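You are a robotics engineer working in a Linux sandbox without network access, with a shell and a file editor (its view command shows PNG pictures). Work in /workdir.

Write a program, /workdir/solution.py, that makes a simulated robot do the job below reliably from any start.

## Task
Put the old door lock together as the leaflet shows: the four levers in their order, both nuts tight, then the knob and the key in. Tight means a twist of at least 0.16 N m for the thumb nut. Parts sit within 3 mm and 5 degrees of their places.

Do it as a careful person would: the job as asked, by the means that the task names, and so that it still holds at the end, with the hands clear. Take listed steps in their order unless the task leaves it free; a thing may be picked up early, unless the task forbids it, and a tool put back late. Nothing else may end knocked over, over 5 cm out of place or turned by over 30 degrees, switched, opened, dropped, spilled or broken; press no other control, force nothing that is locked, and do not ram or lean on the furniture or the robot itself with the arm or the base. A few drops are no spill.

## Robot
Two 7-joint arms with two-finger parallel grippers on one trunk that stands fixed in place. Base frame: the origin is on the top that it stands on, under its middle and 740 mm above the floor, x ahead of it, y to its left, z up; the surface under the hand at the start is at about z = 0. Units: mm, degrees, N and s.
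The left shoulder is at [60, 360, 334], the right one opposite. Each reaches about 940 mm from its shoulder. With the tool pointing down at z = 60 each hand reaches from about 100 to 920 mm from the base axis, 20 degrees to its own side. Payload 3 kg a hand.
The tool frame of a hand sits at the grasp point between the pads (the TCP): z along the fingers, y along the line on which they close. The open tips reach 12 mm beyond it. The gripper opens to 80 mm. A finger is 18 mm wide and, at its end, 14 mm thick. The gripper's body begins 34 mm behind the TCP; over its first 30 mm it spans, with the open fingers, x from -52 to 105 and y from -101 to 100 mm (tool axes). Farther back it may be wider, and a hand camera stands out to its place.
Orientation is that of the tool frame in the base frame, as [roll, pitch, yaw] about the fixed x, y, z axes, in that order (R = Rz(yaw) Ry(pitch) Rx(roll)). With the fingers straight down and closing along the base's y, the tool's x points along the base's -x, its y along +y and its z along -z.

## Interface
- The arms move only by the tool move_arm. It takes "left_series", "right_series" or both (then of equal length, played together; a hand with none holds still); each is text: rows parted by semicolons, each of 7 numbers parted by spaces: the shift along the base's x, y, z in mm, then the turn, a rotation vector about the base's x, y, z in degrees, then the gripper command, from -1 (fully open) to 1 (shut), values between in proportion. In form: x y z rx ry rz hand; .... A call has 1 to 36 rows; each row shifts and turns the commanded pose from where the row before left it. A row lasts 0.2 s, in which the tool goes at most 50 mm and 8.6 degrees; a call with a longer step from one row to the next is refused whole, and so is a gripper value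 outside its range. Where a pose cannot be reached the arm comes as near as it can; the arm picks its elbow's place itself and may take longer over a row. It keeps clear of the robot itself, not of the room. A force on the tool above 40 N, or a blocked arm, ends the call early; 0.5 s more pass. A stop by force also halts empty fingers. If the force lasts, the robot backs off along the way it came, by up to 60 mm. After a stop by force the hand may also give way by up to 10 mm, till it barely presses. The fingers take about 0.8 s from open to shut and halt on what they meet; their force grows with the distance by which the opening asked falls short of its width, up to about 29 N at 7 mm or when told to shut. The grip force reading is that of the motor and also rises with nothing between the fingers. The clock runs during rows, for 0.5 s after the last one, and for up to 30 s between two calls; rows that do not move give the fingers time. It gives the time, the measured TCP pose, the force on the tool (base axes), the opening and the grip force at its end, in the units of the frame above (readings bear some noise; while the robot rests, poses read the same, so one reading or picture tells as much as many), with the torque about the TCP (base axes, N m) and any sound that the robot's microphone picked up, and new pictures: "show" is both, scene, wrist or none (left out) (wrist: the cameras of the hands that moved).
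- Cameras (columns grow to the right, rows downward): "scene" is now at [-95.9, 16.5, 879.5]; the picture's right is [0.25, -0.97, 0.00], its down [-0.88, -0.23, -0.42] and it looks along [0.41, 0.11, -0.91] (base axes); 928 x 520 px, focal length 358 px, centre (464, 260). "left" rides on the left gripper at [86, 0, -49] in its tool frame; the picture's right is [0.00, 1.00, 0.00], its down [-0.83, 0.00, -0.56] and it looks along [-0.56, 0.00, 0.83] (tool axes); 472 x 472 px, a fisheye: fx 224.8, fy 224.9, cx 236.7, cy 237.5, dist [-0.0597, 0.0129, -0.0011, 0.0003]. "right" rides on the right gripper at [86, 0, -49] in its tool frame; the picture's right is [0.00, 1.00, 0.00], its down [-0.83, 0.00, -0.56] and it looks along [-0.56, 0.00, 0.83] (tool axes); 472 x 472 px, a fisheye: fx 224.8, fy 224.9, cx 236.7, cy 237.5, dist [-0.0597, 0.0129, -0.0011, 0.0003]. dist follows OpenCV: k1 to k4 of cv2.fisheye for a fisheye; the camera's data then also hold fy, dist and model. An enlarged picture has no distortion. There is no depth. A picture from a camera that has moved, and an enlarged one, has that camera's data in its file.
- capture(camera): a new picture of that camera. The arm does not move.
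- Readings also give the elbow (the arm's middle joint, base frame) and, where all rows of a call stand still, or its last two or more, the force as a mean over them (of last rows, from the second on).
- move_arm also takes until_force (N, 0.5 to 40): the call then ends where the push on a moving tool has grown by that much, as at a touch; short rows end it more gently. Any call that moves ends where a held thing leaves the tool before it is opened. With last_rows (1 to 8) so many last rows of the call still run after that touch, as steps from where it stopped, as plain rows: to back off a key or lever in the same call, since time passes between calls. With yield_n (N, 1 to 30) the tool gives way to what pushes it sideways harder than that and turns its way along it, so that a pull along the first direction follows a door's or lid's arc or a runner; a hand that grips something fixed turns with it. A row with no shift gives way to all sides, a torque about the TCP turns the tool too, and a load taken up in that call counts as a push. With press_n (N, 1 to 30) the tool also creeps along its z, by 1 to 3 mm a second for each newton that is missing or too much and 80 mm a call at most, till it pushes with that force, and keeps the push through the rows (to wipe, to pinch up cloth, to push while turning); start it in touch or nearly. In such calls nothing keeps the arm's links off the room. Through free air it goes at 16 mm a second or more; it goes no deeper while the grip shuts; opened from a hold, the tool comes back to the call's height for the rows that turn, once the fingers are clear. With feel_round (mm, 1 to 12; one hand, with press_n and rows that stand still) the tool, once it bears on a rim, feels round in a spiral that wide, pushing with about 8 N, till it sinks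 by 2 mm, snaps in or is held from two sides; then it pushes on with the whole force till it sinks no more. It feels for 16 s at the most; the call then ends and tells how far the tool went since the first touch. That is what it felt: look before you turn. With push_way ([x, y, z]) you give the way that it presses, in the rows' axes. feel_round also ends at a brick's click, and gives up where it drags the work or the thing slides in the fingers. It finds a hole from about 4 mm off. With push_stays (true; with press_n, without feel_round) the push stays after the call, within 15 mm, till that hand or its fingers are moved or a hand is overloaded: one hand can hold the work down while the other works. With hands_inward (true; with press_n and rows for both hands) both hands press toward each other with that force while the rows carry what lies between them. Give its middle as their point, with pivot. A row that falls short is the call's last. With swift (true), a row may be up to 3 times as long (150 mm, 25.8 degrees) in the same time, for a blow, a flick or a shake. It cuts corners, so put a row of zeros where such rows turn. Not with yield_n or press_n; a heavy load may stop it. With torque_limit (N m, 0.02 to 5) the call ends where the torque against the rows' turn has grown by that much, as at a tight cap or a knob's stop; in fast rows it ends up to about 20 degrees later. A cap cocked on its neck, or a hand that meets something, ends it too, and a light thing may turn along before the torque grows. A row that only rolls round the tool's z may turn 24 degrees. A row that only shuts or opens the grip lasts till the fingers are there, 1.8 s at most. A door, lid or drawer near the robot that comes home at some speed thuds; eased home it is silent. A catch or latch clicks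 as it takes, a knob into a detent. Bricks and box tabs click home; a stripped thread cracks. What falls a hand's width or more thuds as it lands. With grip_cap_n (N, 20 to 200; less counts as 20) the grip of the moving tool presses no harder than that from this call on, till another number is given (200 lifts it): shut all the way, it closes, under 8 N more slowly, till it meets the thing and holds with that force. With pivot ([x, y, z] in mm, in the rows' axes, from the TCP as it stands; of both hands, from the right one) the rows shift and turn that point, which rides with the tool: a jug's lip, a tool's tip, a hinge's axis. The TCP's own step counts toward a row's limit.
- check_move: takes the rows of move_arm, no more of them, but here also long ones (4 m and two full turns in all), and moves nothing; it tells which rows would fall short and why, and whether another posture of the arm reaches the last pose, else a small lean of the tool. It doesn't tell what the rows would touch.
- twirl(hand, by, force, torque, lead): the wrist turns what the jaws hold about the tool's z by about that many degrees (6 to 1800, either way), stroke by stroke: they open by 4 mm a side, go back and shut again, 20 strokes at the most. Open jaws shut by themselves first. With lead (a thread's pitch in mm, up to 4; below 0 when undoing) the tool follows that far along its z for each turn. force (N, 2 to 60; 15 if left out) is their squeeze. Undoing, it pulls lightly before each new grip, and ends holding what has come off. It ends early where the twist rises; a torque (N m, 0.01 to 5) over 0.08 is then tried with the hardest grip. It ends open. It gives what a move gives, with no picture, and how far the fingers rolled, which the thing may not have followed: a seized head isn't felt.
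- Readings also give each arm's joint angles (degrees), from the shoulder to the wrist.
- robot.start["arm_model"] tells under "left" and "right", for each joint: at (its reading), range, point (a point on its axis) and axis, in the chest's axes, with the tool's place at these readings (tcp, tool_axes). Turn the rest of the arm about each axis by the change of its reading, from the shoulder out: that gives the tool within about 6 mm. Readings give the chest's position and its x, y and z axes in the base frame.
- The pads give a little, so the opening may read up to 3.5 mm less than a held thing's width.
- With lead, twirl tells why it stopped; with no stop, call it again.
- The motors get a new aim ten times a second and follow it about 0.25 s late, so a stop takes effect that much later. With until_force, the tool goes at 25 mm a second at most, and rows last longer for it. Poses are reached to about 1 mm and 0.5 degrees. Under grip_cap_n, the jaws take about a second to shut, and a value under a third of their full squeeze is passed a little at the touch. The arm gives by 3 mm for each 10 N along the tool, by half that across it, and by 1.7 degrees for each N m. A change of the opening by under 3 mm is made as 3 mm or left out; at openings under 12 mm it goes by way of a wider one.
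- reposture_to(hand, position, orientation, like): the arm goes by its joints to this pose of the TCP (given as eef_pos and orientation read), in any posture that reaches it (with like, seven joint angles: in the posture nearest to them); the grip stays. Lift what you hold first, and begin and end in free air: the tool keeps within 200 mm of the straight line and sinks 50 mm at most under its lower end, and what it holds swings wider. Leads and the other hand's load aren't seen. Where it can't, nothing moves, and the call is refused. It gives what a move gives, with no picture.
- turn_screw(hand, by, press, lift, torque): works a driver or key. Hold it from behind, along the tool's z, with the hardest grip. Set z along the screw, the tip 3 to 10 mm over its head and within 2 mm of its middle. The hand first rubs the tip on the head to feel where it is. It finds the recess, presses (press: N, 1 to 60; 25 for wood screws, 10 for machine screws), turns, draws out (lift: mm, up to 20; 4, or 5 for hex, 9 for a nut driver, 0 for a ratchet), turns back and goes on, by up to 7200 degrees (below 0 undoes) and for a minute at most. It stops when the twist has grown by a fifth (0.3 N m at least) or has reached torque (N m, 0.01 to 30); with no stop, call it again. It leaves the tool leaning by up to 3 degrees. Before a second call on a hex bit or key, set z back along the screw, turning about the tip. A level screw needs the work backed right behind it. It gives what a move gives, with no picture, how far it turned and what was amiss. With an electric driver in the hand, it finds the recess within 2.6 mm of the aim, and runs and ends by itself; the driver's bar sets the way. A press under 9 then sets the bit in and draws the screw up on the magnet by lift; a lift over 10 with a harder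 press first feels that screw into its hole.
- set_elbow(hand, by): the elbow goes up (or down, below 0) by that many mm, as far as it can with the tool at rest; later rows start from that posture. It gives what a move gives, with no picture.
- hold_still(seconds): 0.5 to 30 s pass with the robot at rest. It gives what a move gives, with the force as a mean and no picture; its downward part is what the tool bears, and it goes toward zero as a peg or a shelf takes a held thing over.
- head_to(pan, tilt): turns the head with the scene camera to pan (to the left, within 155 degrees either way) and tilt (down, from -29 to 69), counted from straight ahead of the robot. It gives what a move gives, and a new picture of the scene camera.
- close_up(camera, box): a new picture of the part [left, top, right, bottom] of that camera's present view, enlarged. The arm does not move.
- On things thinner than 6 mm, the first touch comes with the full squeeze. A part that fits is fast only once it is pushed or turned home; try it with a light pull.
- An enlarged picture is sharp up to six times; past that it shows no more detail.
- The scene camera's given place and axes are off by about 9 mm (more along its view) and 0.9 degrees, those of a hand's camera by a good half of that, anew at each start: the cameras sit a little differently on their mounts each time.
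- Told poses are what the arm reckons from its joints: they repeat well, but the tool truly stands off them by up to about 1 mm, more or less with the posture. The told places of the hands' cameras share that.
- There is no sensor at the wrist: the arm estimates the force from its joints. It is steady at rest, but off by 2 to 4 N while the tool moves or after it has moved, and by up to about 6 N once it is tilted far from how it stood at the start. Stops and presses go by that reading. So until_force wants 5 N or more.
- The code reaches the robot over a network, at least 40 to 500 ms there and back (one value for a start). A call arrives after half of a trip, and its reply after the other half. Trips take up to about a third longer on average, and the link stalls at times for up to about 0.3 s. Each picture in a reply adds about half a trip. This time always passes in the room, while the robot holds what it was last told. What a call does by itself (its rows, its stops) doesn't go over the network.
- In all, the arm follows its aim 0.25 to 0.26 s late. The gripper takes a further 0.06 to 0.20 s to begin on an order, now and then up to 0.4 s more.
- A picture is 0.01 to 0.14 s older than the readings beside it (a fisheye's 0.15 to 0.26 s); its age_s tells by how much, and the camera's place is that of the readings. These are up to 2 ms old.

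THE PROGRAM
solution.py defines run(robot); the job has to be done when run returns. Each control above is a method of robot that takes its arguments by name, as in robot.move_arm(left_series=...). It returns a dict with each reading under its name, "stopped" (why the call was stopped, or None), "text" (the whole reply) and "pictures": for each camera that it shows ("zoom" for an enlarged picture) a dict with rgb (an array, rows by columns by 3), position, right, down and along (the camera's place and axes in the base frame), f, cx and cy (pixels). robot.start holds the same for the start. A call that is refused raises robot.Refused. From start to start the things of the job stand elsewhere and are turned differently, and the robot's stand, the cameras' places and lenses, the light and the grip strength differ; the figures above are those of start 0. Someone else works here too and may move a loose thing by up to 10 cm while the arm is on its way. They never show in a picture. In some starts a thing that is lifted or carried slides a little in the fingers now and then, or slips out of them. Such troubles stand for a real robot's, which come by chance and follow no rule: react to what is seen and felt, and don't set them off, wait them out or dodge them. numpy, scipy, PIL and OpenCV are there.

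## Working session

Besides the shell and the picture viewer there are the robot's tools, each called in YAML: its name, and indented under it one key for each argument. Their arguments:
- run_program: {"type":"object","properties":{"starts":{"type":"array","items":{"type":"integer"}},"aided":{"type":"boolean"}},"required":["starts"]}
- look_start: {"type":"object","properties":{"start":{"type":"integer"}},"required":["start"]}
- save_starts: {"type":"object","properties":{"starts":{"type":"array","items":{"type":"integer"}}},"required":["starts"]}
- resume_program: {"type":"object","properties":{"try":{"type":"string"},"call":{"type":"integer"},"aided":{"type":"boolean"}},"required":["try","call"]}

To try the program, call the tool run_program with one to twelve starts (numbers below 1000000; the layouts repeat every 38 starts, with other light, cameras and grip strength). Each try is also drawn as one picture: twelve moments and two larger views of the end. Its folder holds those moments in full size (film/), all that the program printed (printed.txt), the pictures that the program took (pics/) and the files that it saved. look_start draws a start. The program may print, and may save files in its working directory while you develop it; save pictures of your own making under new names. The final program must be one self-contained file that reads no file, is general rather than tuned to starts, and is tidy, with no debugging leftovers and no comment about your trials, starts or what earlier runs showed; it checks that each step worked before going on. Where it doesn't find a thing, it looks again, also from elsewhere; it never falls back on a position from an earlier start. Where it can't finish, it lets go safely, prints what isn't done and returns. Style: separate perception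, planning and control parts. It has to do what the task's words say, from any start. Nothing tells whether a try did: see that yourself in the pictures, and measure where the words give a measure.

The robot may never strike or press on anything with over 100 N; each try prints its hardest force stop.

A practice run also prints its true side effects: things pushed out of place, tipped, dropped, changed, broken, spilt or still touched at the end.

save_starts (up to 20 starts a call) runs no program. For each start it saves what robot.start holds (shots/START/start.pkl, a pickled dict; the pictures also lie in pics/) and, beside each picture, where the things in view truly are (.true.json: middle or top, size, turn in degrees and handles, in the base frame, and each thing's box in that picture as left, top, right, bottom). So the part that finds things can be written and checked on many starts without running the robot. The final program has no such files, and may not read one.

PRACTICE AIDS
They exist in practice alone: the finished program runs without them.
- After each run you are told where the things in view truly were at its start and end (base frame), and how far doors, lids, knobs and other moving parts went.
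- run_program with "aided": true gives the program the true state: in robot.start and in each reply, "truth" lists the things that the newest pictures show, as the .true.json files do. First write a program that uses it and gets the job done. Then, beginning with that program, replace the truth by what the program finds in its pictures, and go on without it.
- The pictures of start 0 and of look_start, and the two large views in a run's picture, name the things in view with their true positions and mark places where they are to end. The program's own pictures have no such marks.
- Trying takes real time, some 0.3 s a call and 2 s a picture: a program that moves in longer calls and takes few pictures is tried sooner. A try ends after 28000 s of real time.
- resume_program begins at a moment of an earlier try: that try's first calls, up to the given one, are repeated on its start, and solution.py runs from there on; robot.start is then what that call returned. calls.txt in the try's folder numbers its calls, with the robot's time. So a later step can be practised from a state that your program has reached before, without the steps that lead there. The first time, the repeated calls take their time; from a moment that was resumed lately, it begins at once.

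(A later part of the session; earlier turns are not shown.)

View /tmp/a.png

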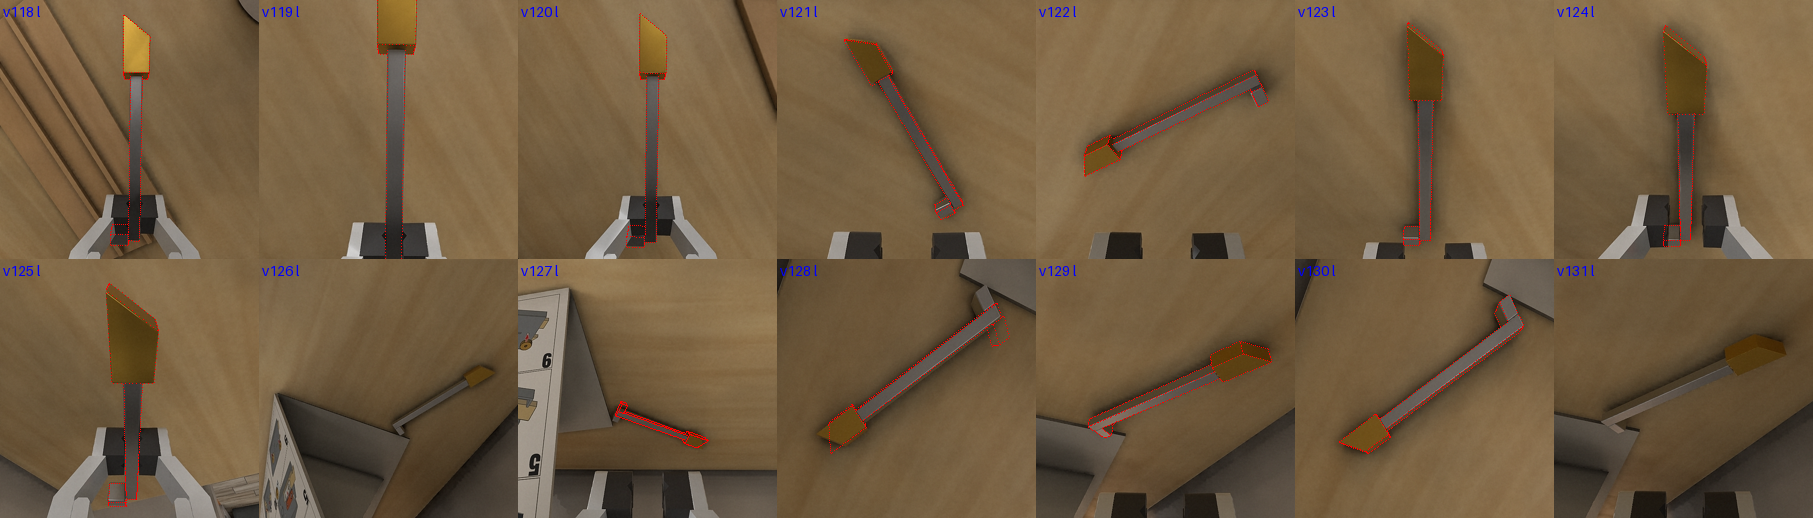

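```bash
cd /workdir; wc -l src/*; cat src/e_plan.py
```

```text
   132 src/a_head.py
   140 src/b_geo.py
   328 src/c_parts.py
   208 src/d2_scene.py
   534 src/d_see.py
   530 src/e_plan.py
   120 src/f_ctl.py
   659 src/g_job.py
  2651 total
# ---------------------------------------------------------------------------------------------
# Planning
# ---------------------------------------------------------------------------------------------

class Arm:
    """An arm's joints: where they bring the tool, and which angles bring it to a pose."""
    BALL_RADII = np.array([85, 75, 75, 75, 72, 72, 60, 62, 80, 58])
    LEEWAY = np.array([12, 12, 12, 6, 12, 12, 15])

    def __init__(self, model, chest):
        self.zero = np.array(model['at'], float)
        self.low, self.high = (np.array(model['range'], float) + [3, -3]).T
        self.points = carry(chest, np.array(model['point'], float))
        self.axes = unit(np.array(model['axis'], float)) @ chest[:3, :3].T
        self.tool = chest @ posed(model['tcp'], model['tool_axes'])
        self.shoulder = self.points[1]

    def chain(self, postures):
        """For each posture: the tool's pose, a point on each joint's axis, and the axes."""
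        angles = np.radians(np.atleast_2d(postures) - self.zero)[..., None, None]
        turn, offset = np.eye(3), np.zeros((len(angles), 3))
        points, axes = [], []
        for joint, (point, axis) in enumerate(zip(self.points, self.axes)):
            points.append(turn @ point + offset)
            axes.append(turn @ axis + 0 * offset)
            cross = np.cross(np.eye(3), axis)
            turn = turn @ (np.eye(3) + np.sin(angles[:, joint]) * cross
                           + (1 - np.cos(angles[:, joint])) * (cross @ cross))
            offset = points[-1] - turn @ point
        moved = np.tile(np.eye(4), (len(angles), 1, 1))
        moved[:, :3, :3], moved[:, :3, 3] = turn, offset
        return moved @ self.tool, np.stack(points, 1), np.stack(axes, 1)

    def balls(self, postures):
        """The middles of balls that cover the arm from the elbow to the gripper."""
        tools, points, axes = self.chain(postures)
        elbow, wrist = points[:, 3], points[:, 4]
        forearm = [elbow + share * (wrist - elbow) for share in (0, 0.25, 0.5, 0.75)]
        sides = [wrist + 45 * axes[:, 5], wrist - 45 * axes[:, 5]]
        return np.stack(forearm + sides + [carry(tools, -back * Z) for back in (255, 207, 150, 105)], 1)

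    def solve(self, goals, postures, rounds=30):
        """Postures near the given ones that reach the goals, and which of them do."""
        postures = np.clip(np.broadcast_to(postures, (len(goals), 7)), self.low, self.high)
        misses, active = np.full(len(goals), np.inf), np.arange(len(goals))
        for _ in range(rounds):
            if not len(active):
                break
            tools, points, axes = self.chain(postures[active])
            turns = Rotation.from_matrix(goals[active, :3, :3] @ tools[:, :3, :3].transpose(0, 2, 1)).as_rotvec()
            errors = np.hstack([(goals[active, :3, 3] - tools[:, :3, 3]) / 300, turns])
            misses[active] = 300 * norm(errors)
            rates = np.concatenate([np.cross(axes, tools[:, None, :3, 3] - points) / 300, axes], 2)
            wanted = (rates @ errors[..., None])[..., 0]
            free = np.where(wanted > 0, postures[active] < self.high, postures[active] > self.low)
            rates *= np.where(free, 1, 0.1)[..., None]
            weights = np.linalg.solve(rates.transpose(0, 2, 1) @ rates + 1e-3 * np.eye(6), errors[..., None])
            steps = np.degrees(rates @ weights)[..., 0]
            steps *= 25 / np.maximum(np.abs(steps).max(1, keepdims=True), 25)
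            postures[active] = np.clip(postures[active] + steps, self.low, self.high)
            active = active[misses[active] > 0.1]
        return postures, misses < 0.5

    def first_guess(self, goals, swivel):
        """Rough elbow-up postures for the goals, with the elbow swung aside by an angle."""
        wrists = carry(goals, -207 * Z) - self.shoulder
        far = np.clip((norm(wrists[:, :2]) - 300) / 450, 0, 1)[:, None]
        postures = (1 - far) * [0, -12, 0, 160, 0, 25, 0] + far * [0, 55, 0, 70, 0, 55, 0]
        postures[:, 0] = np.sign(self.axes[0, 2]) * np.degrees(np.arctan2(wrists[:, 1], wrists[:, 0])) - swivel
        postures[:, 2] = swivel
        tools, _, axes = self.chain(postures)
        relative = inverse(tools) @ goals
        twist = np.degrees(np.arctan2(relative[:, 1, 0] - relative[:, 0, 1], relative[:, 0, 0] + relative[:, 1, 1]))
        middle = (self.low[6] + self.high[6]) / 2
        postures[:, 6] = (twist * np.sign(np.sum(axes[:, 6] * tools[:, :3, 2], 1)) - middle + 180) % 360 - 180 + middle
        return postures

    def strain(self, postures):
        """How awkward postures are: near the joints' ends, twisted, or with the wrist straight."""
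        leeway = np.minimum(postures - self.low, self.high - postures)
        return (soft_step(leeway, self.LEEWAY, 0).sum(1) * 1.5 + soft_step(postures[:, 5], 16, 4) * 1.5
                + soft_step(postures[:, 3], 55, 20) * 2 + (np.abs(postures[:, 2]) + np.abs(postures[:, 4])) / 100)


class Room:
    """What one arm has to keep clear of: the table and what surrounds it, some things and the other arm."""

    def __init__(self, table, things, other_arm):
        self.points = np.concatenate([carry(thing.pose, thing.shape.cloud) for thing in things])
        self.tree = cKDTree(self.points)
        self.table, self.other_arm = table, other_arm

    def bounds(self, points):
        """How far points stay off the wall behind the table, and off whatever may stand beside the table."""
        (_, wall, right, left), (x, y, z) = self.table, np.moveaxis(points, -1, 0)
        return np.minimum(wall - x, np.maximum(np.minimum(y - right, left - y) + 250, z - 300))

    def margin(self, points, radii=0.0):
        """How far points, or balls, stay off everything; the least along the last axis."""
        middles, sizes = self.other_arm
        free = np.minimum(self.tree.query(points, distance_upper_bound=np.max(radii) + 40)[0], points[..., 2])
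        free = np.minimum(free, self.bounds(points))
        for middle, size in zip(middles, sizes):
            free = np.minimum(free, norm(points - middle) - size)
        return (free - radii).min(-1)

    def gripper_margin(self, tools, openings, stroke):
        margins = np.zeros(len(tools))
        for some in np.array_split(np.arange(len(tools)), len(tools) // 24 + 1) if len(tools) else ():
            middle = tools[some, :3, 3].mean(0)
            distances = norm(self.points - middle) - norm(tools[some, :3, 3] - middle).max()
            lowest = carry(tools[some], lattice((-52, 107), (-101, 101), (-34,)))[..., 2].min()
            near = (distances < 55 + openings[some].max() / 2) | ((distances < 190) & (self.points[:, 2] > lowest - 10))
            margins[some] = gripper_clearance(tools[some], openings[some], self.points[near], stroke)
        return margins


# A hand holding a thing: the tool's pose in the thing's frame, the thing's pose, and the hold before.
Hold = namedtuple('Hold', 'hand grip width cost pose posture before', defaults=(None, None, None))
# Where a held thing goes next: to its 'seat', to the 'table' or into the other 'hand' (which takes it by `then`).
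Plan = namedtuple('Plan', 'where hold then', defaults=(None,))

STANDOFF, OVERHANG, STEEPEST = 65.0, 5.0, 62.0
TABLE_SPARE, SEAT_SPARE = 4.0, 1.8
# The robot keeps a gripper this far from the axes of its arms' feet, from this height up.
FOOT_KEEP_OUT, FOOT_LEVEL = 109.0, 22.0
GRIPPER_OUTLINE = np.concatenate([GRIPPER_BULK, across_gripper(lattice((-9, 9), (FINGER_TIP, -8)), 54, 5)])


def other_hand(hand):
    return HANDS[1 - HANDS.index(hand)]


def is_shallow(thing, hold):
    """Whether only the very tips of the fingers would hold the thing."""
    points = carry(inverse(hold.grip), thing.shape.cloud)
    return gripper_height(thing.pose @ hold.grip, hold.width) > carry(thing.pose @ hold.grip, points[
        np.abs(points[:, 0]) < 9])[:, 2].max() - 2.6


def tips(most):
    """Turns about a thing's x and y axes by up to an angle, the smallest first."""
    return [0 * Z] + [side * angle * axis for angle in range(15, most + 1, 15) for axis in (Y, X) for side in (1, -1)]


def set_over(thing, poses, tip):
    """The poses from which a thing is let down to lie in these poses, if it is tipped about its own axes."""
    tipped = poses @ spin(tip)
    lowest = carry(tipped, thing.shape.corners)[..., 2].min(-1)
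    tipped[:, :3, 3] += carry(poses, thing.shape.middle) - carry(tipped, thing.shape.middle)
    tipped[:, 2, 3] = poses[:, 2, 3] - lowest + OVERHANG
    return tipped


def cheapest(holds, count):
    return sorted(holds, key=lambda hold: hold.cost)[:count]


def unlike(holds):
    """Of holds with the same hand and grip, the cheapest."""
    return list({(hold.hand, hold.grip.tobytes()): hold for hold in cheapest(holds, len(holds))[::-1]}.values())


class Planner:
    def __init__(self, body, scene):
        self.body, self.scene, self.arms = body, scene, body.arms
        self.parks = {hand: self.station(hand, 300, 560, 570) for hand in HANDS}
        self.failures = {hand: [] for hand in HANDS}

    @contextlib.contextmanager
    def attempt(self, hand, tool):
        """Makes a tool pose, and those like it, less welcome if something goes wrong there."""
        try:
            yield
        except Trouble:
            self.failures[hand].append(tool)
            raise

    def station(self, hand, x, aside, z):
        """A tool pose and posture high over the table, from which the camera looks down at it."""
        arm, side = self.arms[hand], np.sign(self.arms[hand].shoulder[1])
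        tool = yaw(np.clip(side * (aside - 360) / 12, -15, 15)) @ pitch(198)
        tool[:3, 3] = [x, side * aside, z] - tool[:3, :3] @ self.body.cameras[hand].mount[:3, 3]
        return tool, arm.solve(tool[None], arm.first_guess(tool[None], 0))[0][0]

    def room(self, hand, *without, parked=None):
        """The room of one arm, without some things. The other arm counts as parked unless it holds something."""
        other = other_hand(hand)
        parked = other not in self.body.loads if parked is None else parked
        posture = self.parks[other][1] if parked else self.body.posture(other)
        gripper = carry(self.arms[other].chain(posture)[0][0], [(0, -60, -70), (0, 60, -70), (70, 0, -65), (0, 0, -15)])
        balls = (np.concatenate([self.arms[other].balls(posture)[0], gripper]), [*Arm.BALL_RADII, 50, 50, 42, 30])
        return Room(self.scene.table, self.scene.others(*without), balls)

    def stances(self, hand, tools, room, shifts=()):
        """For each tool pose a posture that is clear of the room and can shift the tool so; and its cost."""
        arm = self.arms[hand]
        postures, costs = np.zeros((len(tools), 7)), np.full(len(tools), np.inf)
        within = norm(carry(tools, -207 * Z) - arm.shoulder) < 810
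        for swivel in (0, 40, -40, 80, -80):
            open_ = np.flatnonzero(within & (costs > 2.5))
            if not len(open_):
                break
            found, reached = arm.solve(tools[open_], arm.first_guess(tools[open_], swivel))
            open_, found = open_[reached], found[reached]
            cost = self._stance_costs(arm, found, room)
            for by in shifts:
                goals = tools[open_]
                goals[:, :3, 3] += np.broadcast_to(by, (len(tools), 3))[open_]
                shifted, reached = arm.solve(goals, found)
                reached &= np.abs(shifted - found).max(1, initial=0) < 35
                cost = np.where(reached, np.maximum(cost, self._stance_costs(arm, shifted, room)), np.inf)
            better = cost < costs[open_]
            postures[open_[better]], costs[open_[better]] = found[better], cost[better]
        for tool in self.failures[hand]:
            costs += 6 * ((norm(tools[:, :3, 3] - tool[:3, 3]) < 90) & (turn_between(tools, tool) < 25))
        return postures, costs + 5 * soft_step(tools[:, 1, 3] * np.sign(arm.shoulder[1]), -120, -400)

    def _stance_costs(self, arm, postures, room):
        if not len(postures):
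            return np.zeros(0)
        margins = room.margin(arm.balls(postures), Arm.BALL_RADII)
        outline = carry(arm.chain(postures)[0], GRIPPER_OUTLINE)
        margins = np.minimum.reduce([margins, room.bounds(outline).min(1) - 10, self.foot_margin(outline)])
        return np.where(margins > 0, arm.strain(postures) + 2 * soft_step(margins, 30, 0), np.inf)

    def foot_margin(self, points):
        """How far points stay out of the space that the robot keeps round the feet of its arms."""
        x, y, z = np.moveaxis(points, -1, 0)
        return np.min([np.where((z > FOOT_LEVEL) & (z < top), np.hypot(x - x0, y - y0), np.inf).min(-1)
                       for x0, y0, top in (arm.shoulder for arm in self.arms.values())], 0) - FOOT_KEEP_OUT

    def holds(self, thing, poses, offers, spare, keep=400, least=0.4, slant=STEEPEST, lift=STANDOFF, without=()):
        """For each pose of a thing, the offered holds that are possible there and can lift it, the cheapest first."""
        results = [[] for _ in poses]
        for hand in HANDS:
            mine = [offer for offer in offers if offer.hand == hand]
            if not mine or not len(poses):
                continue
            room = self.room(hand, thing, *without)
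            tools = poses[:, None] @ np.array([offer.grip for offer in mine])
            openings = np.array([offer.width + 2 * spare for offer in mine])
            slants = 180 - lean(tools)
            costs = np.array([offer.cost for offer in mine]) + slants / 15
            costs[(slants > slant) | (gripper_height(tools, openings) < least - 0.1)] = np.inf
            costs[np.argsort(np.argsort(costs, 1), 1) >= keep] = np.inf
            where, which = np.nonzero(np.isfinite(costs))
            margins = room.gripper_margin(tools[where, which], openings[which], spare + 1.5)
            where, which, margins = where[margins > least], which[margins > least], margins[margins > least]
            tools = tools[where, which]
            postures, strains = self.stances(hand, tools, room, (lift * Z, -STANDOFF * tools[:, :3, 2]))
            costs = costs[where, which] + strains + soft_step(margins, 4, 0) + self._blindness(hand, tools, room)
            for k in np.flatnonzero(np.isfinite(costs)):
                offer = mine[which[k]]
                results[where[k]].append(Hold(hand, offer.grip, offer.width, costs[k], poses[where[k]],
                                              postures[k], offer))
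        return [cheapest(holds, keep) for holds in results]

    def _blindness(self, hand, tools, room):
        """A cost for tool poses from which something blocks the camera's sight of what is below the fingers."""
        eye = self.body.cameras[hand].mount[:3, 3]
< truncated lines 272-304 >
..._SPARE, SEAT_SPARE):
                holds = self.holds(thing, thing.pose[None], offers, spare, 4000, lift=lift)[0]
                if holds:
                    return holds[:400], spare
        for least in () if self.blockers(thing) else (-0.6, -1.6, -2.6):
            holds = self.holds(thing, thing.pose[None], offers, SEAT_SPARE, 4000, least, lift=2)[0]
            if holds:
                return holds[:400], SEAT_SPARE
        return [], 0

    def blockers(self, thing):
        """The fewest loose things that would have to go for the fingers to get at a thing."""
        near = self.scene.neighbours(thing, 60)
        holds = self.holds(thing, thing.pose[None], self.offers(thing), SEAT_SPARE, without=near)[0]
        return min(([other for other in near if gripper_clearance(
            thing.pose @ hold.grip, hold.width + 2 * SEAT_SPARE, carry(other.pose, other.shape.cloud),
            SEAT_SPARE + 1.5) < 0.5] for hold in holds[:40]), key=len, default=[])

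    def way_up(self, hand, height):
        """The shift that lifts a hand by a height: straight up if it can, or else back along its fingers."""
        tool, held = self.body.tool(hand), self.body.loads.get(hand, (None,))[0]
        ways = np.array([(1 - share) * height * Z - share * STANDOFF * tool[:3, 2] for share in (0, 0.5, 1)])
        tools = np.array([shift(*way) @ tool for way in ways])
        postures, reached = self.arms[hand].solve(tools, self.body.posture(hand))
        clear = reached & np.isfinite(self._stance_costs(self.arms[hand], postures, self.room(hand, held)))
        return ways[clear.argmax()]

    def table_poses(self, thing, rests, count=5):
        """Poses on a few free places of the table."""
        taken = np.concatenate([carry(other.pose, other.shape.cloud) for other in self.scene.others(thing)]
                               + [self.scene.cluttered])
        places = lattice(np.arange(150, 600, 20), np.arange(-560, 561, 20))
        low, high = np.reshape(self.scene.table, (2, 2)).T
        places = places[np.minimum(places - low, high - places).min(1) > thing.shape.radius + 70]
        free = cKDTree(taken[taken[:, 2] < 150, :2]).query(places)[0] - thing.shape.radius
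        costs = norm((places - [400, 0]) * [1, 0.7]) / 100 + 4 * soft_step(free, 70, 10) + np.where(free < 10, np.inf, 0)
        poses = []
        for _ in range(count):
            best = costs.argmin()
            if np.isfinite(costs[best]):
                poses += [shift(*places[best]) @ yaw(angle) @ shift(*-carry(rest, thing.shape.middle)[:2]) @ rest
                          for rest in rests for angle in range(0, 360, 30)]
            costs[norm(places - places[best]) < 110] = np.inf
        return np.reshape(poses, (-1, 4, 4))

    def plan(self, thing, takes, seats=None, slant=50, least=0.4):
        """Where to bring a thing that is taken by one of the holds: to one of its seats if that can be
        done at once, otherwise to where it can be gripped anew. With no seats it is only laid aside."""
        kind, fitting = thing.kind, []
        if seats is not None:
            direct = sum(self.holds(thing, seats, takes, SEAT_SPARE, 60, least, slant), [])
            if direct:
                return Plan('seat', cheapest(direct, 1)[0])
            fitting = sum(self.holds(thing, seats, self.offers(thing), SEAT_SPARE, 60, slant=slant), [])
        usual = self.table_poses(thing, kind.lies[:1])
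        plan = self.stopover(thing, usual, takes, fitting, least, kind.sway)
        if fitting and not plan:
            useful = usual[::5][[bool(ups) for ups in self.holds(thing, usual[::5], fitting, TABLE_SPARE, 5)]]
            onward = [hold._replace(cost=hold.cost + 4 + abs(tip).sum() / 5) for tip in tips(kind.sway)
                      for holds in self.holds(thing, set_over(thing, useful, tip), self.offers(thing), TABLE_SPARE, 80)
                      for hold in holds]
            wanted = unlike(fitting + onward)
            others = self.table_poses(thing, kind.lies[1:], 2)
            plan = (self.stopover(thing, others, takes, wanted, least, 15) or self.handover(thing, takes, wanted, least)
                    or self.stopover(thing, others, takes, wanted, least, 30))
        return (plan or self.stopover(thing, self.table_poses(thing, kind.lies, 3), takes, [], least)
                or self.anyhow(thing, takes, least))

    def anyhow(self, thing, takes, least):
        """A way to put a thing on the table just as it hangs in the fingers, to topple from there."""
        for take in cheapest(takes, 8):
            hanging = pitch(180) @ inverse(take.grip)
            height = OVERHANG + max(-carry(hanging, thing.shape.corners)[:, 2].min(), FINGER_TIP)
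            poses = self.table_poses(thing, [shift(z=height) @ hanging], 3)
            downs = sum(self.holds(thing, poses, [take], TABLE_SPARE, 5, least), [])
            if downs:
                return Plan('table', cheapest(downs, 1)[0])
        raise Trouble(f'there is no way to bring the {thing.name} anywhere')

    def stopover(self, thing, poses, takes, wanted, least, sway=0):
        """The best of some poses on the table to lay a thing in, and to take it up by a wanted hold, if any."""
        for tip in tips(sway):
            downs = self.holds(thing, set_over(thing, poses, tip), takes, TABLE_SPARE, 5, least)
            possible, downs = [bool(down) for down in downs], [down for down in downs if down]
            ups = self.holds(thing, poses[possible], wanted, TABLE_SPARE, 5) if wanted else downs
            both = [(down[0].cost + up[0].cost, down[0]) for down, up in zip(downs, ups) if up]
            if both:
                return Plan('table', min(both, key=lambda pair: pair[0])[1])
        return None

    def handover(self, thing, takes, wanted, least):
        """A pose in the air at which the other hand can take the thing over by a wanted hold."""
        pairs = sorted(((give, take) for give in cheapest(takes, 60) for take in wanted if give.hand != take.hand),
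                       key=lambda pair: pair[0].cost + pair[1].cost)
        apart = (pair for pair in pairs if self._gap_between(*pair) > 9 + 3 * least)
        poses = np.tile(shift(340, 0, 300), (300, 1, 1))
        poses[:, :3, :3] = Rotation.random(len(poses), random_state=0).as_matrix()
        poses = poses @ shift(*-thing.shape.middle)
        for pair in itertools.islice(apart, 8):
            stances = []
            for hold in pair:
                tools, side = poses @ hold.grip, np.sign(self.arms[hold.hand].shoulder[1])
                postures, costs = self.stances(hold.hand, tools, self.room(hold.hand, thing, parked=True),
                                               [-STANDOFF * tools[:, :3, 2]])
                stances.append((postures, costs + 2 * (1 + side * tools[:, 1, 2])))
            costs = stances[0][1] + stances[1][1]
            for k in np.argsort(costs)[:min(np.isfinite(costs).sum(), 20)]:
                give, take = (hold._replace(pose=poses[k], posture=postures[k], before=hold)
                              for hold, (postures, _) in zip(pair, stances))
                if self._can_part(give, take) and self._can_part(take, give):
                    return Plan('hand', give, take)
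        return None

    def _can_part(self, leaving, staying):
        """Whether one arm stays clear of the other between a hold and its parking place."""
        way = np.linspace(leaving.posture, self.parks[leaving.hand][1], 24)
        gaps = norm(self.arms[leaving.hand].balls(way)[:, :, None] - self.arms[staying.hand].balls(staying.posture)[0])
        return (gaps - Arm.BALL_RADII[:, None] - Arm.BALL_RADII).min() > 18

    @staticmethod
    def _gap_between(first, second):
        """How far the grippers of two holds on one thing stay apart."""
        return min(gripper_clearance(one.grip, one.width + 3 * TABLE_SPARE,
                                     carry(two.grip, gripper_points(round(two.width + 3 * TABLE_SPARE))))
                   for one, two in ((first, second), (second, first)))

    def viewpoint(self, target, distance, earlier, slant, hands=HANDS, turned=False, along=None):
        """A hand, tool pose and posture whose camera sees a point from another side than the earlier views;
        if asked, with the hand turned otherwise, too, or looking about along a line."""
        best = None
        for hand in hands:
            mount, room = self.body.cameras[hand].mount, self.room(hand)
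            tools = np.array([yaw(turn) @ pitch(180 + tilt) for turn in range(0, 360, 30)
                              for tilt in (58, 46, 34, 17, 0, -15) for _ in range(3)])
            aims = np.array([roll(up)[:3, 2] for up in (0, 17, 34)] * (len(tools) // 3))
            sights = np.einsum('nij,nj->ni', (tools @ mount)[:, :3, :3], aims)
            tools[:, :3, 3] = target - distance * sights - tools[:, :3, :3] @ mount[:3, 3]
            rays = target - np.linspace(70, distance - 20, 14)[:, None] * sights[:, None]
            swept = carry(tools, gripper_points(FULL_OPENING))
            usable = (room.margin(rays) > 12) & (room.margin(swept) > 25) & (swept[..., 2].min(1) > self.scene.ceiling)
            tools, sights, aims = tools[usable], sights[usable], aims[usable]
            postures, costs = self.stances(hand, tools, room)
            costs += np.abs(np.degrees(np.arccos(np.clip(-sights[:, 2], -1, 1))) - slant) / 15 + 3 * (1 - aims[:, 2])
            costs += norm((postures - self.body.posture(hand)) * [1, 1, 1, 1, 1, 1, 0.5]) / 80
            if along is not None:
                costs += np.where(np.abs(sights @ along) > 0.5, 6 * (1 - np.abs(sights @ along)), np.inf)
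            for view in earlier:
                costs += 6 * soft_step(norm(sights - unit(target - view.eye)), 0.6, 0)
                if turned and view.camera.hand == hand:
                    costs += 8 * soft_step(turn_between(tools, view.tool), 90, 0)
            if len(costs) and np.isfinite(costs.min()) and (best is None or costs.min() < best[0]):
                best = costs.min(), hand, tools[costs.argmin()], postures[costs.argmin()]
        if best is None:
            raise NoWay('no camera can be brought to look there')
        return best[1:]

    def _leeway(self, hand):
        """A function of postures: how far the hand with its load and the arm stay off everything, and how high."""
        held, grip = self.body.loads.get(hand, (None, None))
        arm, room = self.arms[hand], self.room(hand, held, parked=False)
        points = gripper_points(round(self.body.opening(hand)))
        if held:
            points = np.concatenate([points, carry(inverse(grip), thinned(held.shape.points, 80))])

        def leeway(postures):
            swept = carry(arm.chain(postures)[0], points)
            return np.column_stack([room.margin(swept), room.margin(arm.balls(postures), Arm.BALL_RADII),
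                                    swept[..., 2].min(1)])
        return leeway

    def room_below(self, hand):
        """How far a hand can go straight down before its load or its arm meets something."""
        depths = np.arange(0, 500, 4.0)
        postures, reached = self.arms[hand].solve(shift(z=-depths) @ self.body.tool(hand), self.body.posture(hand))
        return depths[np.argmin(reached & np.all(self._leeway(hand)(postures) > 4, 1))]

    def lookouts_past(self, hold):
        """Tool poses from which the camera sees past a wide thing in the hand to the place that it is brought to."""
        tool = hold.pose @ hold.grip
        ahead = unit(tool[:3, 0] * [1, 1, 0])
        edge = carry(inverse(hold.grip), self.body.loads[hold.hand][0].shape.corners)[:, 0].max()
        tools = np.array([shift(*(up * Z - (edge + more) * ahead)) @ tool for more, up in ((5, 100), (-10, 140), (-40, 170))])
        postures, reached = self.arms[hold.hand].solve(tools, hold.posture)
        return tools[reached & np.all(self._leeway(hold.hand)(postures)[:, :2] > [12, 2], 1)]

    def route(self, hand, goal):
        """Postures that lead an arm, and what it holds, clear of everything to the goal posture."""
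        arm, leeway, start = self.arms[hand], self._leeway(hand), self.body.posture(hand)
        ends, at_ends = arm.chain([start, goal])[0], leeway([start, goal])
        if np.any(at_ends[1] < [2, -2, 0]):
            raise NoWay(f'the {hand} arm would not be clear of everything there')

        def is_clear(first, second):
            """Only near the two ends may the way be as tight as it is at them."""
            postures = np.linspace(first, second, int(np.abs(second - first).max() / 1.5) + 2)[1:]
            tools = arm.chain(postures)[0][:, None]
            away = norm(tools[..., :3, 3] - ends[:, :3, 3]) + turn_between(tools, ends)
            needed = (at_ends - [2, 2, 6] + away[..., None] * [0.08, 0.04, 0.15]).min(1)
            return np.all(leeway(postures) >= np.minimum(needed, [25, 15, self.scene.ceiling]))

        stops = [start, goal, *self._stops(arm, start, goal)]
        queue, done = [(0.0, [0])], set()
        while queue:
            length, path = heapq.heappop(queue)
            if path[-1] in done or (len(path) > 1 and not is_clear(stops[path[-2]], stops[path[-1]])):
                continue
            if path[-1] == 1:
                return [posture for a, b in zip(path, path[1:]) for posture in self._swings(arm, stops[a], stops[b])]
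            done.add(path[-1])
            for k in set(range(len(stops))) - done:
                heapq.heappush(queue, (length + 30 + norm(stops[k] - stops[path[-1]]), path + [k]))
        raise NoWay(f'the {hand} arm has no clear way')

    def _swings(self, arm, start, end):
        """Parts a move of the joints into swings in which the tool keeps near a straight line."""
        way = arm.chain(np.linspace(start, end, 9))[0][:, :3, 3]
        if (np.abs(end - start).max() < 120 and norm(way - np.linspace(way[0], way[-1], 9)).max() < 120
                and way[:, 2].min() > way[[0, -1], 2].min() - 30):
            return [end]
        return self._swings(arm, start, (start + end) / 2) + self._swings(arm, (start + end) / 2, end)

    @staticmethod
    def _stops(arm, start, goal):
        """Postures for a detour: above both ends, and drawn in and up at several bearings."""
        stops = []
        for end in (start, goal):
            tool = arm.chain(end)[0][0]
            ways = [50 * Z, 120 * Z, 220 * Z, (-90, 0, 60), (90, 0, 90), (0, 90, 70), (0, -90, 70), -90 * tool[:3, 2]]
            postures, reached = arm.solve(np.array([shift(*way) @ tool for way in ways]), end)
            stops += list(postures[reached])
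        for share, wrist in itertools.product((0, 0.5, 1), (start[6], goal[6])):
            bearing = (1 - share) * (start[0] + start[2]) + share * (goal[0] + goal[2])
            stops += [np.array([bearing, lean_, 0, bend, 0, 180 + lean_ - bend, wrist])
                      for lean_, bend in ((-15, 130), (-8, 150))]
        return stops
```

```bash
cd /workdir; cat off.py; cat why.py; cat src/a_head.py
```

```text
# offline job from a saved state: from off import *; job=offline('016',119)
from dv import *
exec(compile(source(),'sol','exec'))
def _f(a):
    if isinstance(a, np.ndarray) and a.shape == (4, 4):
        e = Rotation.from_matrix(a[:3, :3]).as_euler('xyz', degrees=True)
        return '<%.1f %.1f %.1f | %.1f %.1f %.1f>' % (*a[:3, 3], *e)
    if isinstance(a, (float, np.floating)): return '%.2f' % a
    return str(a)
def log(*a): print(*map(_f,a))
def mark(*a): pass
def watch(*a): pass
def rundir(run): return run if run.startswith('runs') else 'runs/'+run if os.path.isdir('runs/'+run) else sorted(glob.glob('runs/'+run+'*'))[0]
def apply(job,st):
    b,s=job.body,job.scene
    b.state={**b.state,**st['state']}
    for n,p in st['poses'].items():
        if n in s.things: s[n].pose=p; s[n].inspected=st['inspected'][n]; s[n].fallen=n in st.get('fallen',())
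    for h,c in st['corr'].items(): b.cameras[h].correction=c
    s.lock=[s[n] for n in st['lock']]; s.table=st['table']
    b.loads={h:(s[n],g) for h,(n,g) in st['loads'].items()}; b.commands=st['commands']; b.gaps=st['gaps']
    job.to_do=[t for t in STEPS if t.name in st['to_do']]
def offline(run,call=None,view=None):
    run=rundir(run)
    class R: start=pickle.load(open(run+'/start.pkl','rb'))
    job=Job(R); job.dir=run
    if call is not None: apply(job,pickle.load(open(sorted(glob.glob(run+'/state_%03d_*'%call))[0],'rb')))
    if view is not None: apply(job,pickle.load(open('%s/v/%03d.pkl'%(run,view),'rb'))['before'])
    return job
def view(job,k):
    d=pickle.load(open('%s/v/%03d.pkl'%(job.dir,k),'rb')); p=dict(d['pic']); p['rgb']=np.array(Image.open('%s/v/%03d.png'%(job.dir,k)).convert('RGB'))
    v=View(p,job.body.cameras[d['hand']],d['tool'],d['opening']); v.name='v%d %s'%(k,d['hand'][0]); v.d=d; return v
import sys; sys.path.insert(0,'/workdir')
from off import *
from off import _f
def why(job,name):
    P=job.planner; S=job.scene; th=S[name]; print(name,_f(th.pose))
    for hand in HANDS:
        mine=[o for o in P.offers(th) if o.hand==hand]; sp=SEAT_SPARE
        tools=th.pose@np.array([o.grip for o in mine]); op=np.array([o.width+2*sp for o in mine]); sl=180-lean(tools)
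        ok=(sl<62)&(gripper_height(tools,op)>0.3); room=P.room(hand,th)
        tools=tools[ok]; op=op[ok]; m=room.gripper_margin(tools,op,sp+1.5); block={}
        for o in S.others(th):
            mo=gripper_clearance(tools,op,carry(o.pose,thinned(o.shape.cloud,3000)),sp+1.5)
            if (mo<0.4).any(): block[o.name]=int((mo<0.4).sum())
        t2=tools[m>0.4]; n3=np.isfinite(P.stances(hand,t2,room,(STANDOFF*Z,-STANDOFF*t2[:,:3,2]))[1]).sum() if len(t2) else 0
        print(hand,'low ok',ok.sum(),'best margin %.1f'%m.max(initial=-99),block,'clear',len(t2),'final',n3)
if __name__=='__main__':
    job=offline(sys.argv[1],int(sys.argv[2])); why(job,sys.argv[3])
    for n in sys.argv[4:]: print(n,_f(job.scene[n].pose))
"""Puts the old door lock together as its leaflet shows.

Parts of this file: shapes (what the things look like), perception (where they are),
planning (how an arm can take and bring them), control (moving the robot) and the job.
Lengths are mm and angles degrees; a pose is a 4 x 4 matrix in the base frame.
"""
import contextlib
import functools
import heapq
import itertools
from collections import namedtuple

import cv2
import numpy as np
from scipy.optimize import least_squares
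from scipy.spatial import ConvexHull, cKDTree
from scipy.spatial.transform import Rotation

X, Y, Z = np.eye(3)
HANDS = ('left', 'right')


class Trouble(Exception):
    """Something did not work out; the text says what."""


class NoWay(Trouble):
    """An arm cannot be brought where it is needed."""


class Lost(Trouble):
    """A thing is not found anywhere."""


def shift(x=0.0, y=0.0, z=0.0):
    offset = np.stack(np.broadcast_arrays(x, y, z), -1)
    pose = np.tile(np.eye(4), (*offset.shape[:-1], 1, 1))
    pose[..., :3, 3] = offset
    return pose


def posed(origin, axes):
    pose = shift(*origin)
    pose[:3, :3] = Rotation.from_matrix(np.transpose(axes)).as_matrix()
    return pose


def spin(vector):
    """The pose that turns by a rotation vector, given in degrees."""
    pose = np.tile(np.eye(4), (*np.shape(vector)[:-1], 1, 1))
    pose[..., :3, :3] = Rotation.from_rotvec(np.radians(vector)).as_matrix()
    return pose


def roll(angle):
    return spin(np.multiply.outer(angle, X))


def pitch(angle):
    return spin(np.multiply.outer(angle, Y))


def yaw(angle):
    return spin(np.multiply.outer(angle, Z))


def inverse(pose):
    return np.linalg.inv(pose)


def carry(pose, points):
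    """Points moved by one pose, or by each of a stack of poses."""
    moved = np.atleast_2d(points) @ np.swapaxes(pose[..., :3, :3], -1, -2) + pose[..., None, :3, 3]
    return moved[..., 0, :] if np.ndim(points) == 1 else moved


def nudged(pose, step):
    """The pose shifted by step[:3] and turned about its own origin by step[3:], in base axes."""
    result = spin(step[3:]) @ pose
    result[:3, 3] = pose[:3, 3] + step[:3]
    return result


def step_between(start, end):
    """The step that nudged() needs to bring start to end."""
    turn = Rotation.from_matrix(end[:3, :3] @ start[:3, :3].T).as_rotvec()
    return np.concatenate([end[:3, 3] - start[:3, 3], np.degrees(turn)])


def turn_between(start, end):
    """The angle between two poses, or between stacks of them."""
    trace = np.sum(start[..., :3, :3] * end[..., :3, :3], axis=(-1, -2))
    return np.degrees(np.arccos(np.clip((trace - 1) / 2, -1, 1)))


def heading(pose):
    return np.degrees(np.arctan2(pose[1, 0], pose[0, 0]))


def angles_of(pose):
    """Roll, pitch and yaw about the fixed axes."""
    rest = yaw(-heading(pose)) @ pose
    return np.degrees([np.arctan2(-rest[1, 2], rest[1, 1]), np.arctan2(-rest[2, 0], rest[0, 0]),
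                       np.radians(heading(pose))]).tolist()


def lean(pose):
    """How far the pose's z stands from upright."""
    return np.degrees(np.arccos(np.clip(pose[..., 2, 2], -1, 1)))


def norm(vectors):
    return np.linalg.norm(vectors, axis=-1)


def unit(vectors):
    return vectors / np.maximum(norm(vectors), 1e-9)[..., None]


def soft_step(values, start, end):
    return np.clip((values - start) / (end - start), 0, 1)


def lattice(*axes):
    return np.stack(np.meshgrid(*axes, indexing='ij'), -1).reshape(-1, len(axes))


def thinned(items, count):
    """At most so many of the items, spread evenly."""
    return items[np.linspace(0, len(items) - 1, count).astype(int)] if len(items) > count else items
```

```bash
cd /workdir; sed -n 268,308p src/e_plan.py; cat src/f_ctl.py
```

```text
    def odd_offers(self, thing):
        """Unusual holds for a thing in a tight place, bred from random ones for keeping clear of all round it."""
        room, random, grips = self.room(HANDS[0], thing), np.random.default_rng(0), []
        count = 1500 // len(thing.kind.sites)
        for site in thing.kind.sites:
            choices, opening = random.random((40 * count, 5)), site.width + 2 * SEAT_SPARE
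            for spread in (0.1, 0.05, 0.02, 0):
                tools, costs = odd_pinches(site, choices)
                placed = thing.pose @ tools
                margins = np.minimum(lean(placed) - 180 + STEEPEST, gripper_height(placed, opening) + 1)
                best = np.argsort(-np.minimum(margins, 1.5), kind='stable')[:6 * count]
                margins = np.minimum.reduce([
                    margins[best], self.foot_margin(carry(placed[best], GRIPPER_OUTLINE)) - 1,
                    room.gripper_margin(placed[best], np.full(len(best), opening), SEAT_SPARE + 1.5) + 1])
                best = best[np.argsort(-np.minimum(margins, 1.5), kind='stable')[:count]]
                parents = choices[random.choice(best[:count // 4], 5 * count)]
                children = parents + spread * random.normal(size=parents.shape) * [0.5, 0.2, 2, 2, 2]
                choices = np.concatenate([choices[best], np.clip(children, 0, 1)])
            grips += [(tools[k], site.width, costs[k]) for k in best]
        return [Hold(hand, *grip) for grip in thing.kind.fitting(grips) for hand in HANDS]

    def takes(self, thing):
        """The holds by which a lying thing can be taken, and the room that they leave beside it."""
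        for offering, lift in ((self.offers, STANDOFF), (self.odd_offers, 2)):
            offers = offering(thing)
            for spare in (TABLE_SPARE, SEAT_SPARE):
                holds = self.holds(thing, thing.pose[None], offers, spare, 4000, lift=lift)[0]
                if holds:
                    return holds[:400], spare
        for least in () if self.blockers(thing) else (-0.6, -1.6, -2.6):
            holds = self.holds(thing, thing.pose[None], offers, SEAT_SPARE, 4000, least, lift=2)[0]
            if holds:
                return holds[:400], SEAT_SPARE
        return [], 0

    def blockers(self, thing):
        """The fewest loose things that would have to go for the fingers to get at a thing."""
        near = self.scene.neighbours(thing, 60)
        holds = self.holds(thing, thing.pose[None], self.offers(thing), SEAT_SPARE, without=near)[0]
        return min(([other for other in near if gripper_clearance(
# ---------------------------------------------------------------------------------------------
# Control
# ---------------------------------------------------------------------------------------------

class Slip(Trouble):
    def __init__(self, thing):
        super().__init__(f'the {thing.name} slipped out of the fingers')
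        thing.inspected, thing.fallen = False, True


class Body:
    """The robot: its readings, moves, grippers and hand cameras."""
    TOUCH, SMALL_TURN = 6.0, 15.0

    def __init__(self, robot):
        self.robot, self.state = robot, robot.start
        chest = posed(self.state['chest position'], self.state['chest axes'])
        self.arms = {hand: Arm(self.state['arm_model'][hand], chest) for hand in HANDS}
        self.cameras = {hand: Camera(hand, self.state['pictures'][hand], self.tool(hand)) for hand in HANDS}
        self.commands = dict.fromkeys(HANDS, -1.0)
        self.loads, self.gaps = {}, {}

    def tool(self, hand):
        pose = shift(*self.state[f'{hand}_eef_pos'])
        pose[:3, :3] = Rotation.from_euler('xyz', self.state[f'{hand}_orientation'], degrees=True).as_matrix()
        return pose

    def posture(self, hand):
        return np.array(self.state[f'{hand}_joint angles'], float)

    def opening(self, hand):
        return float(self.state[f'{hand}_finger_gap'])

    def call(self, control, **arguments):
        """Calls one of the robot's controls and keeps its readings."""
        try:
            reply = getattr(self.robot, control)(**arguments)
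        except self.robot.Refused as refusal:
            raise NoWay(f'{control} was refused: {refusal}') from None
        self.state = {**self.state, **reply}
        for hand, (thing, grip) in list(self.loads.items()):
            thing.pose = self.tool(hand) @ inverse(grip)
            if self.opening(hand) < max(min(self.gaps[hand] - 2.5, 0.75 * self.gaps[hand]), 0.5):
                del self.loads[hand]
                raise Slip(thing)
        return reply

    def bear(self, hand, thing):
        """Notes that a thing, as it is now, rides with a hand."""
        self.loads[hand] = thing, inverse(thing.pose) @ self.tool(hand)
        self.gaps[hand] = self.opening(hand)

    def rows(self, hand, steps, **options):
        """Plays rows of shift and turn; tells why they were stopped, if they were."""
        text = ';'.join(' '.join(f'{value:.3f}' for value in (*step, self.commands[hand])) for step in steps)
        return self.call('move_arm', **{f'{hand}_series': text}, **options)['stopped']

    def glide(self, hand, goal, pace=30.0, **options):
        """Moves the tool straight to a pose, by `pace` mm a row; tells why it was stopped, if it was."""
        step = step_between(self.tool(hand), goal)
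        if norm(step[3:]) > self.SMALL_TURN:
            raise NoWay(f'the {hand} hand would have to turn too far so near to things')
        count = int(np.clip(np.ceil(max(norm(step[:3]), 2 * norm(step[3:])) / pace), 1, 36))
        return self.rows(hand, [step / count] * count, **options)

    def feel_to(self, hand, goal, pace=4.5, force=TOUCH):
        """Moves slowly to a pose; tells whether something was touched on the way."""
        return bool(self.glide(hand, goal, pace, until_force=force))

    def feel_round(self, hand, width, force):
        """Searches in a spiral for the hole or pin that a held thing bears beside, and pushes it home."""
        self.rows(hand, [np.zeros(6)] * 3, press_n=force, feel_round=width, push_way=[0, 0, -1])

    def rise(self, hand, by):
        self.glide(hand, shift(z=by) @ self.tool(hand), 15)

    def settle(self, hand, goal, point, tolerance):
        """Corrects the tool till a point that rides with it is within the tolerance of where it should be."""
        for _ in range(6):
            tool = self.tool(hand)
            miss = carry(goal, point) - carry(tool, point)
            if norm(miss * [1, 1, 0.4]) < tolerance and turn_between(tool, goal) < 0.7:
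                break
            if turn_between(tool, goal) >= 0.7:
                self.glide(hand, goal, 3)
            else:
                self.glide(hand, shift(*miss) @ tool, 3)

    def swing(self, hand, tool, posture):
        """Moves an arm by its joints; where the robot refuses that, the tool goes the same way in rows."""
        try:
            stopped = self.call('reposture_to', hand=hand, position=tool[:3, 3].tolist(), orientation=angles_of(tool),
                                like=posture.tolist())['stopped']
        except NoWay:
            way = [self.tool(hand), *self.arms[hand].chain(np.linspace(self.posture(hand), posture, 31)[1:-1])[0], tool]
            stopped = self.rows(hand, [step_between(*pair) for pair in zip(way, way[1:])])
        if stopped or norm(self.tool(hand)[:3, 3] - tool[:3, 3]) > 8:
            raise NoWay(f'the {hand} arm did not get through')

    def set_opening(self, hand, opening):
        command = float(np.clip(1 - 2 * opening / FULL_OPENING, -1, 1))
        if command != self.commands[hand]:
            self.commands[hand] = command
            self.rows(hand, [np.zeros(6)])

    def twirl(self, hand, by, torque, lead):
        """Turns what is between the fingers; tells whether the twist rose to the torque. The fingers end open."""
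        self.loads.pop(hand, None)
        stopped = self.call('twirl', hand=hand, by=by, torque=torque, lead=lead, force=25)['stopped']
        self.commands[hand] = 1 - 2 * self.opening(hand) / FULL_OPENING
        log('twirl', by, torque, stopped, self.state.get('fingers rolled'), self.tool(hand))  #dev
        return 'torque' in (stopped or '')

    def look(self, hand, points, margin):
        """An enlarged picture of some points."""
        camera, tool = self.cameras[hand], self.tool(hand)
        reply = self.call('close_up', camera=hand, box=camera.box(tool, np.atleast_2d(points), margin))
        return View(reply['pictures']['zoom'], camera, tool, self.opening(hand))
```

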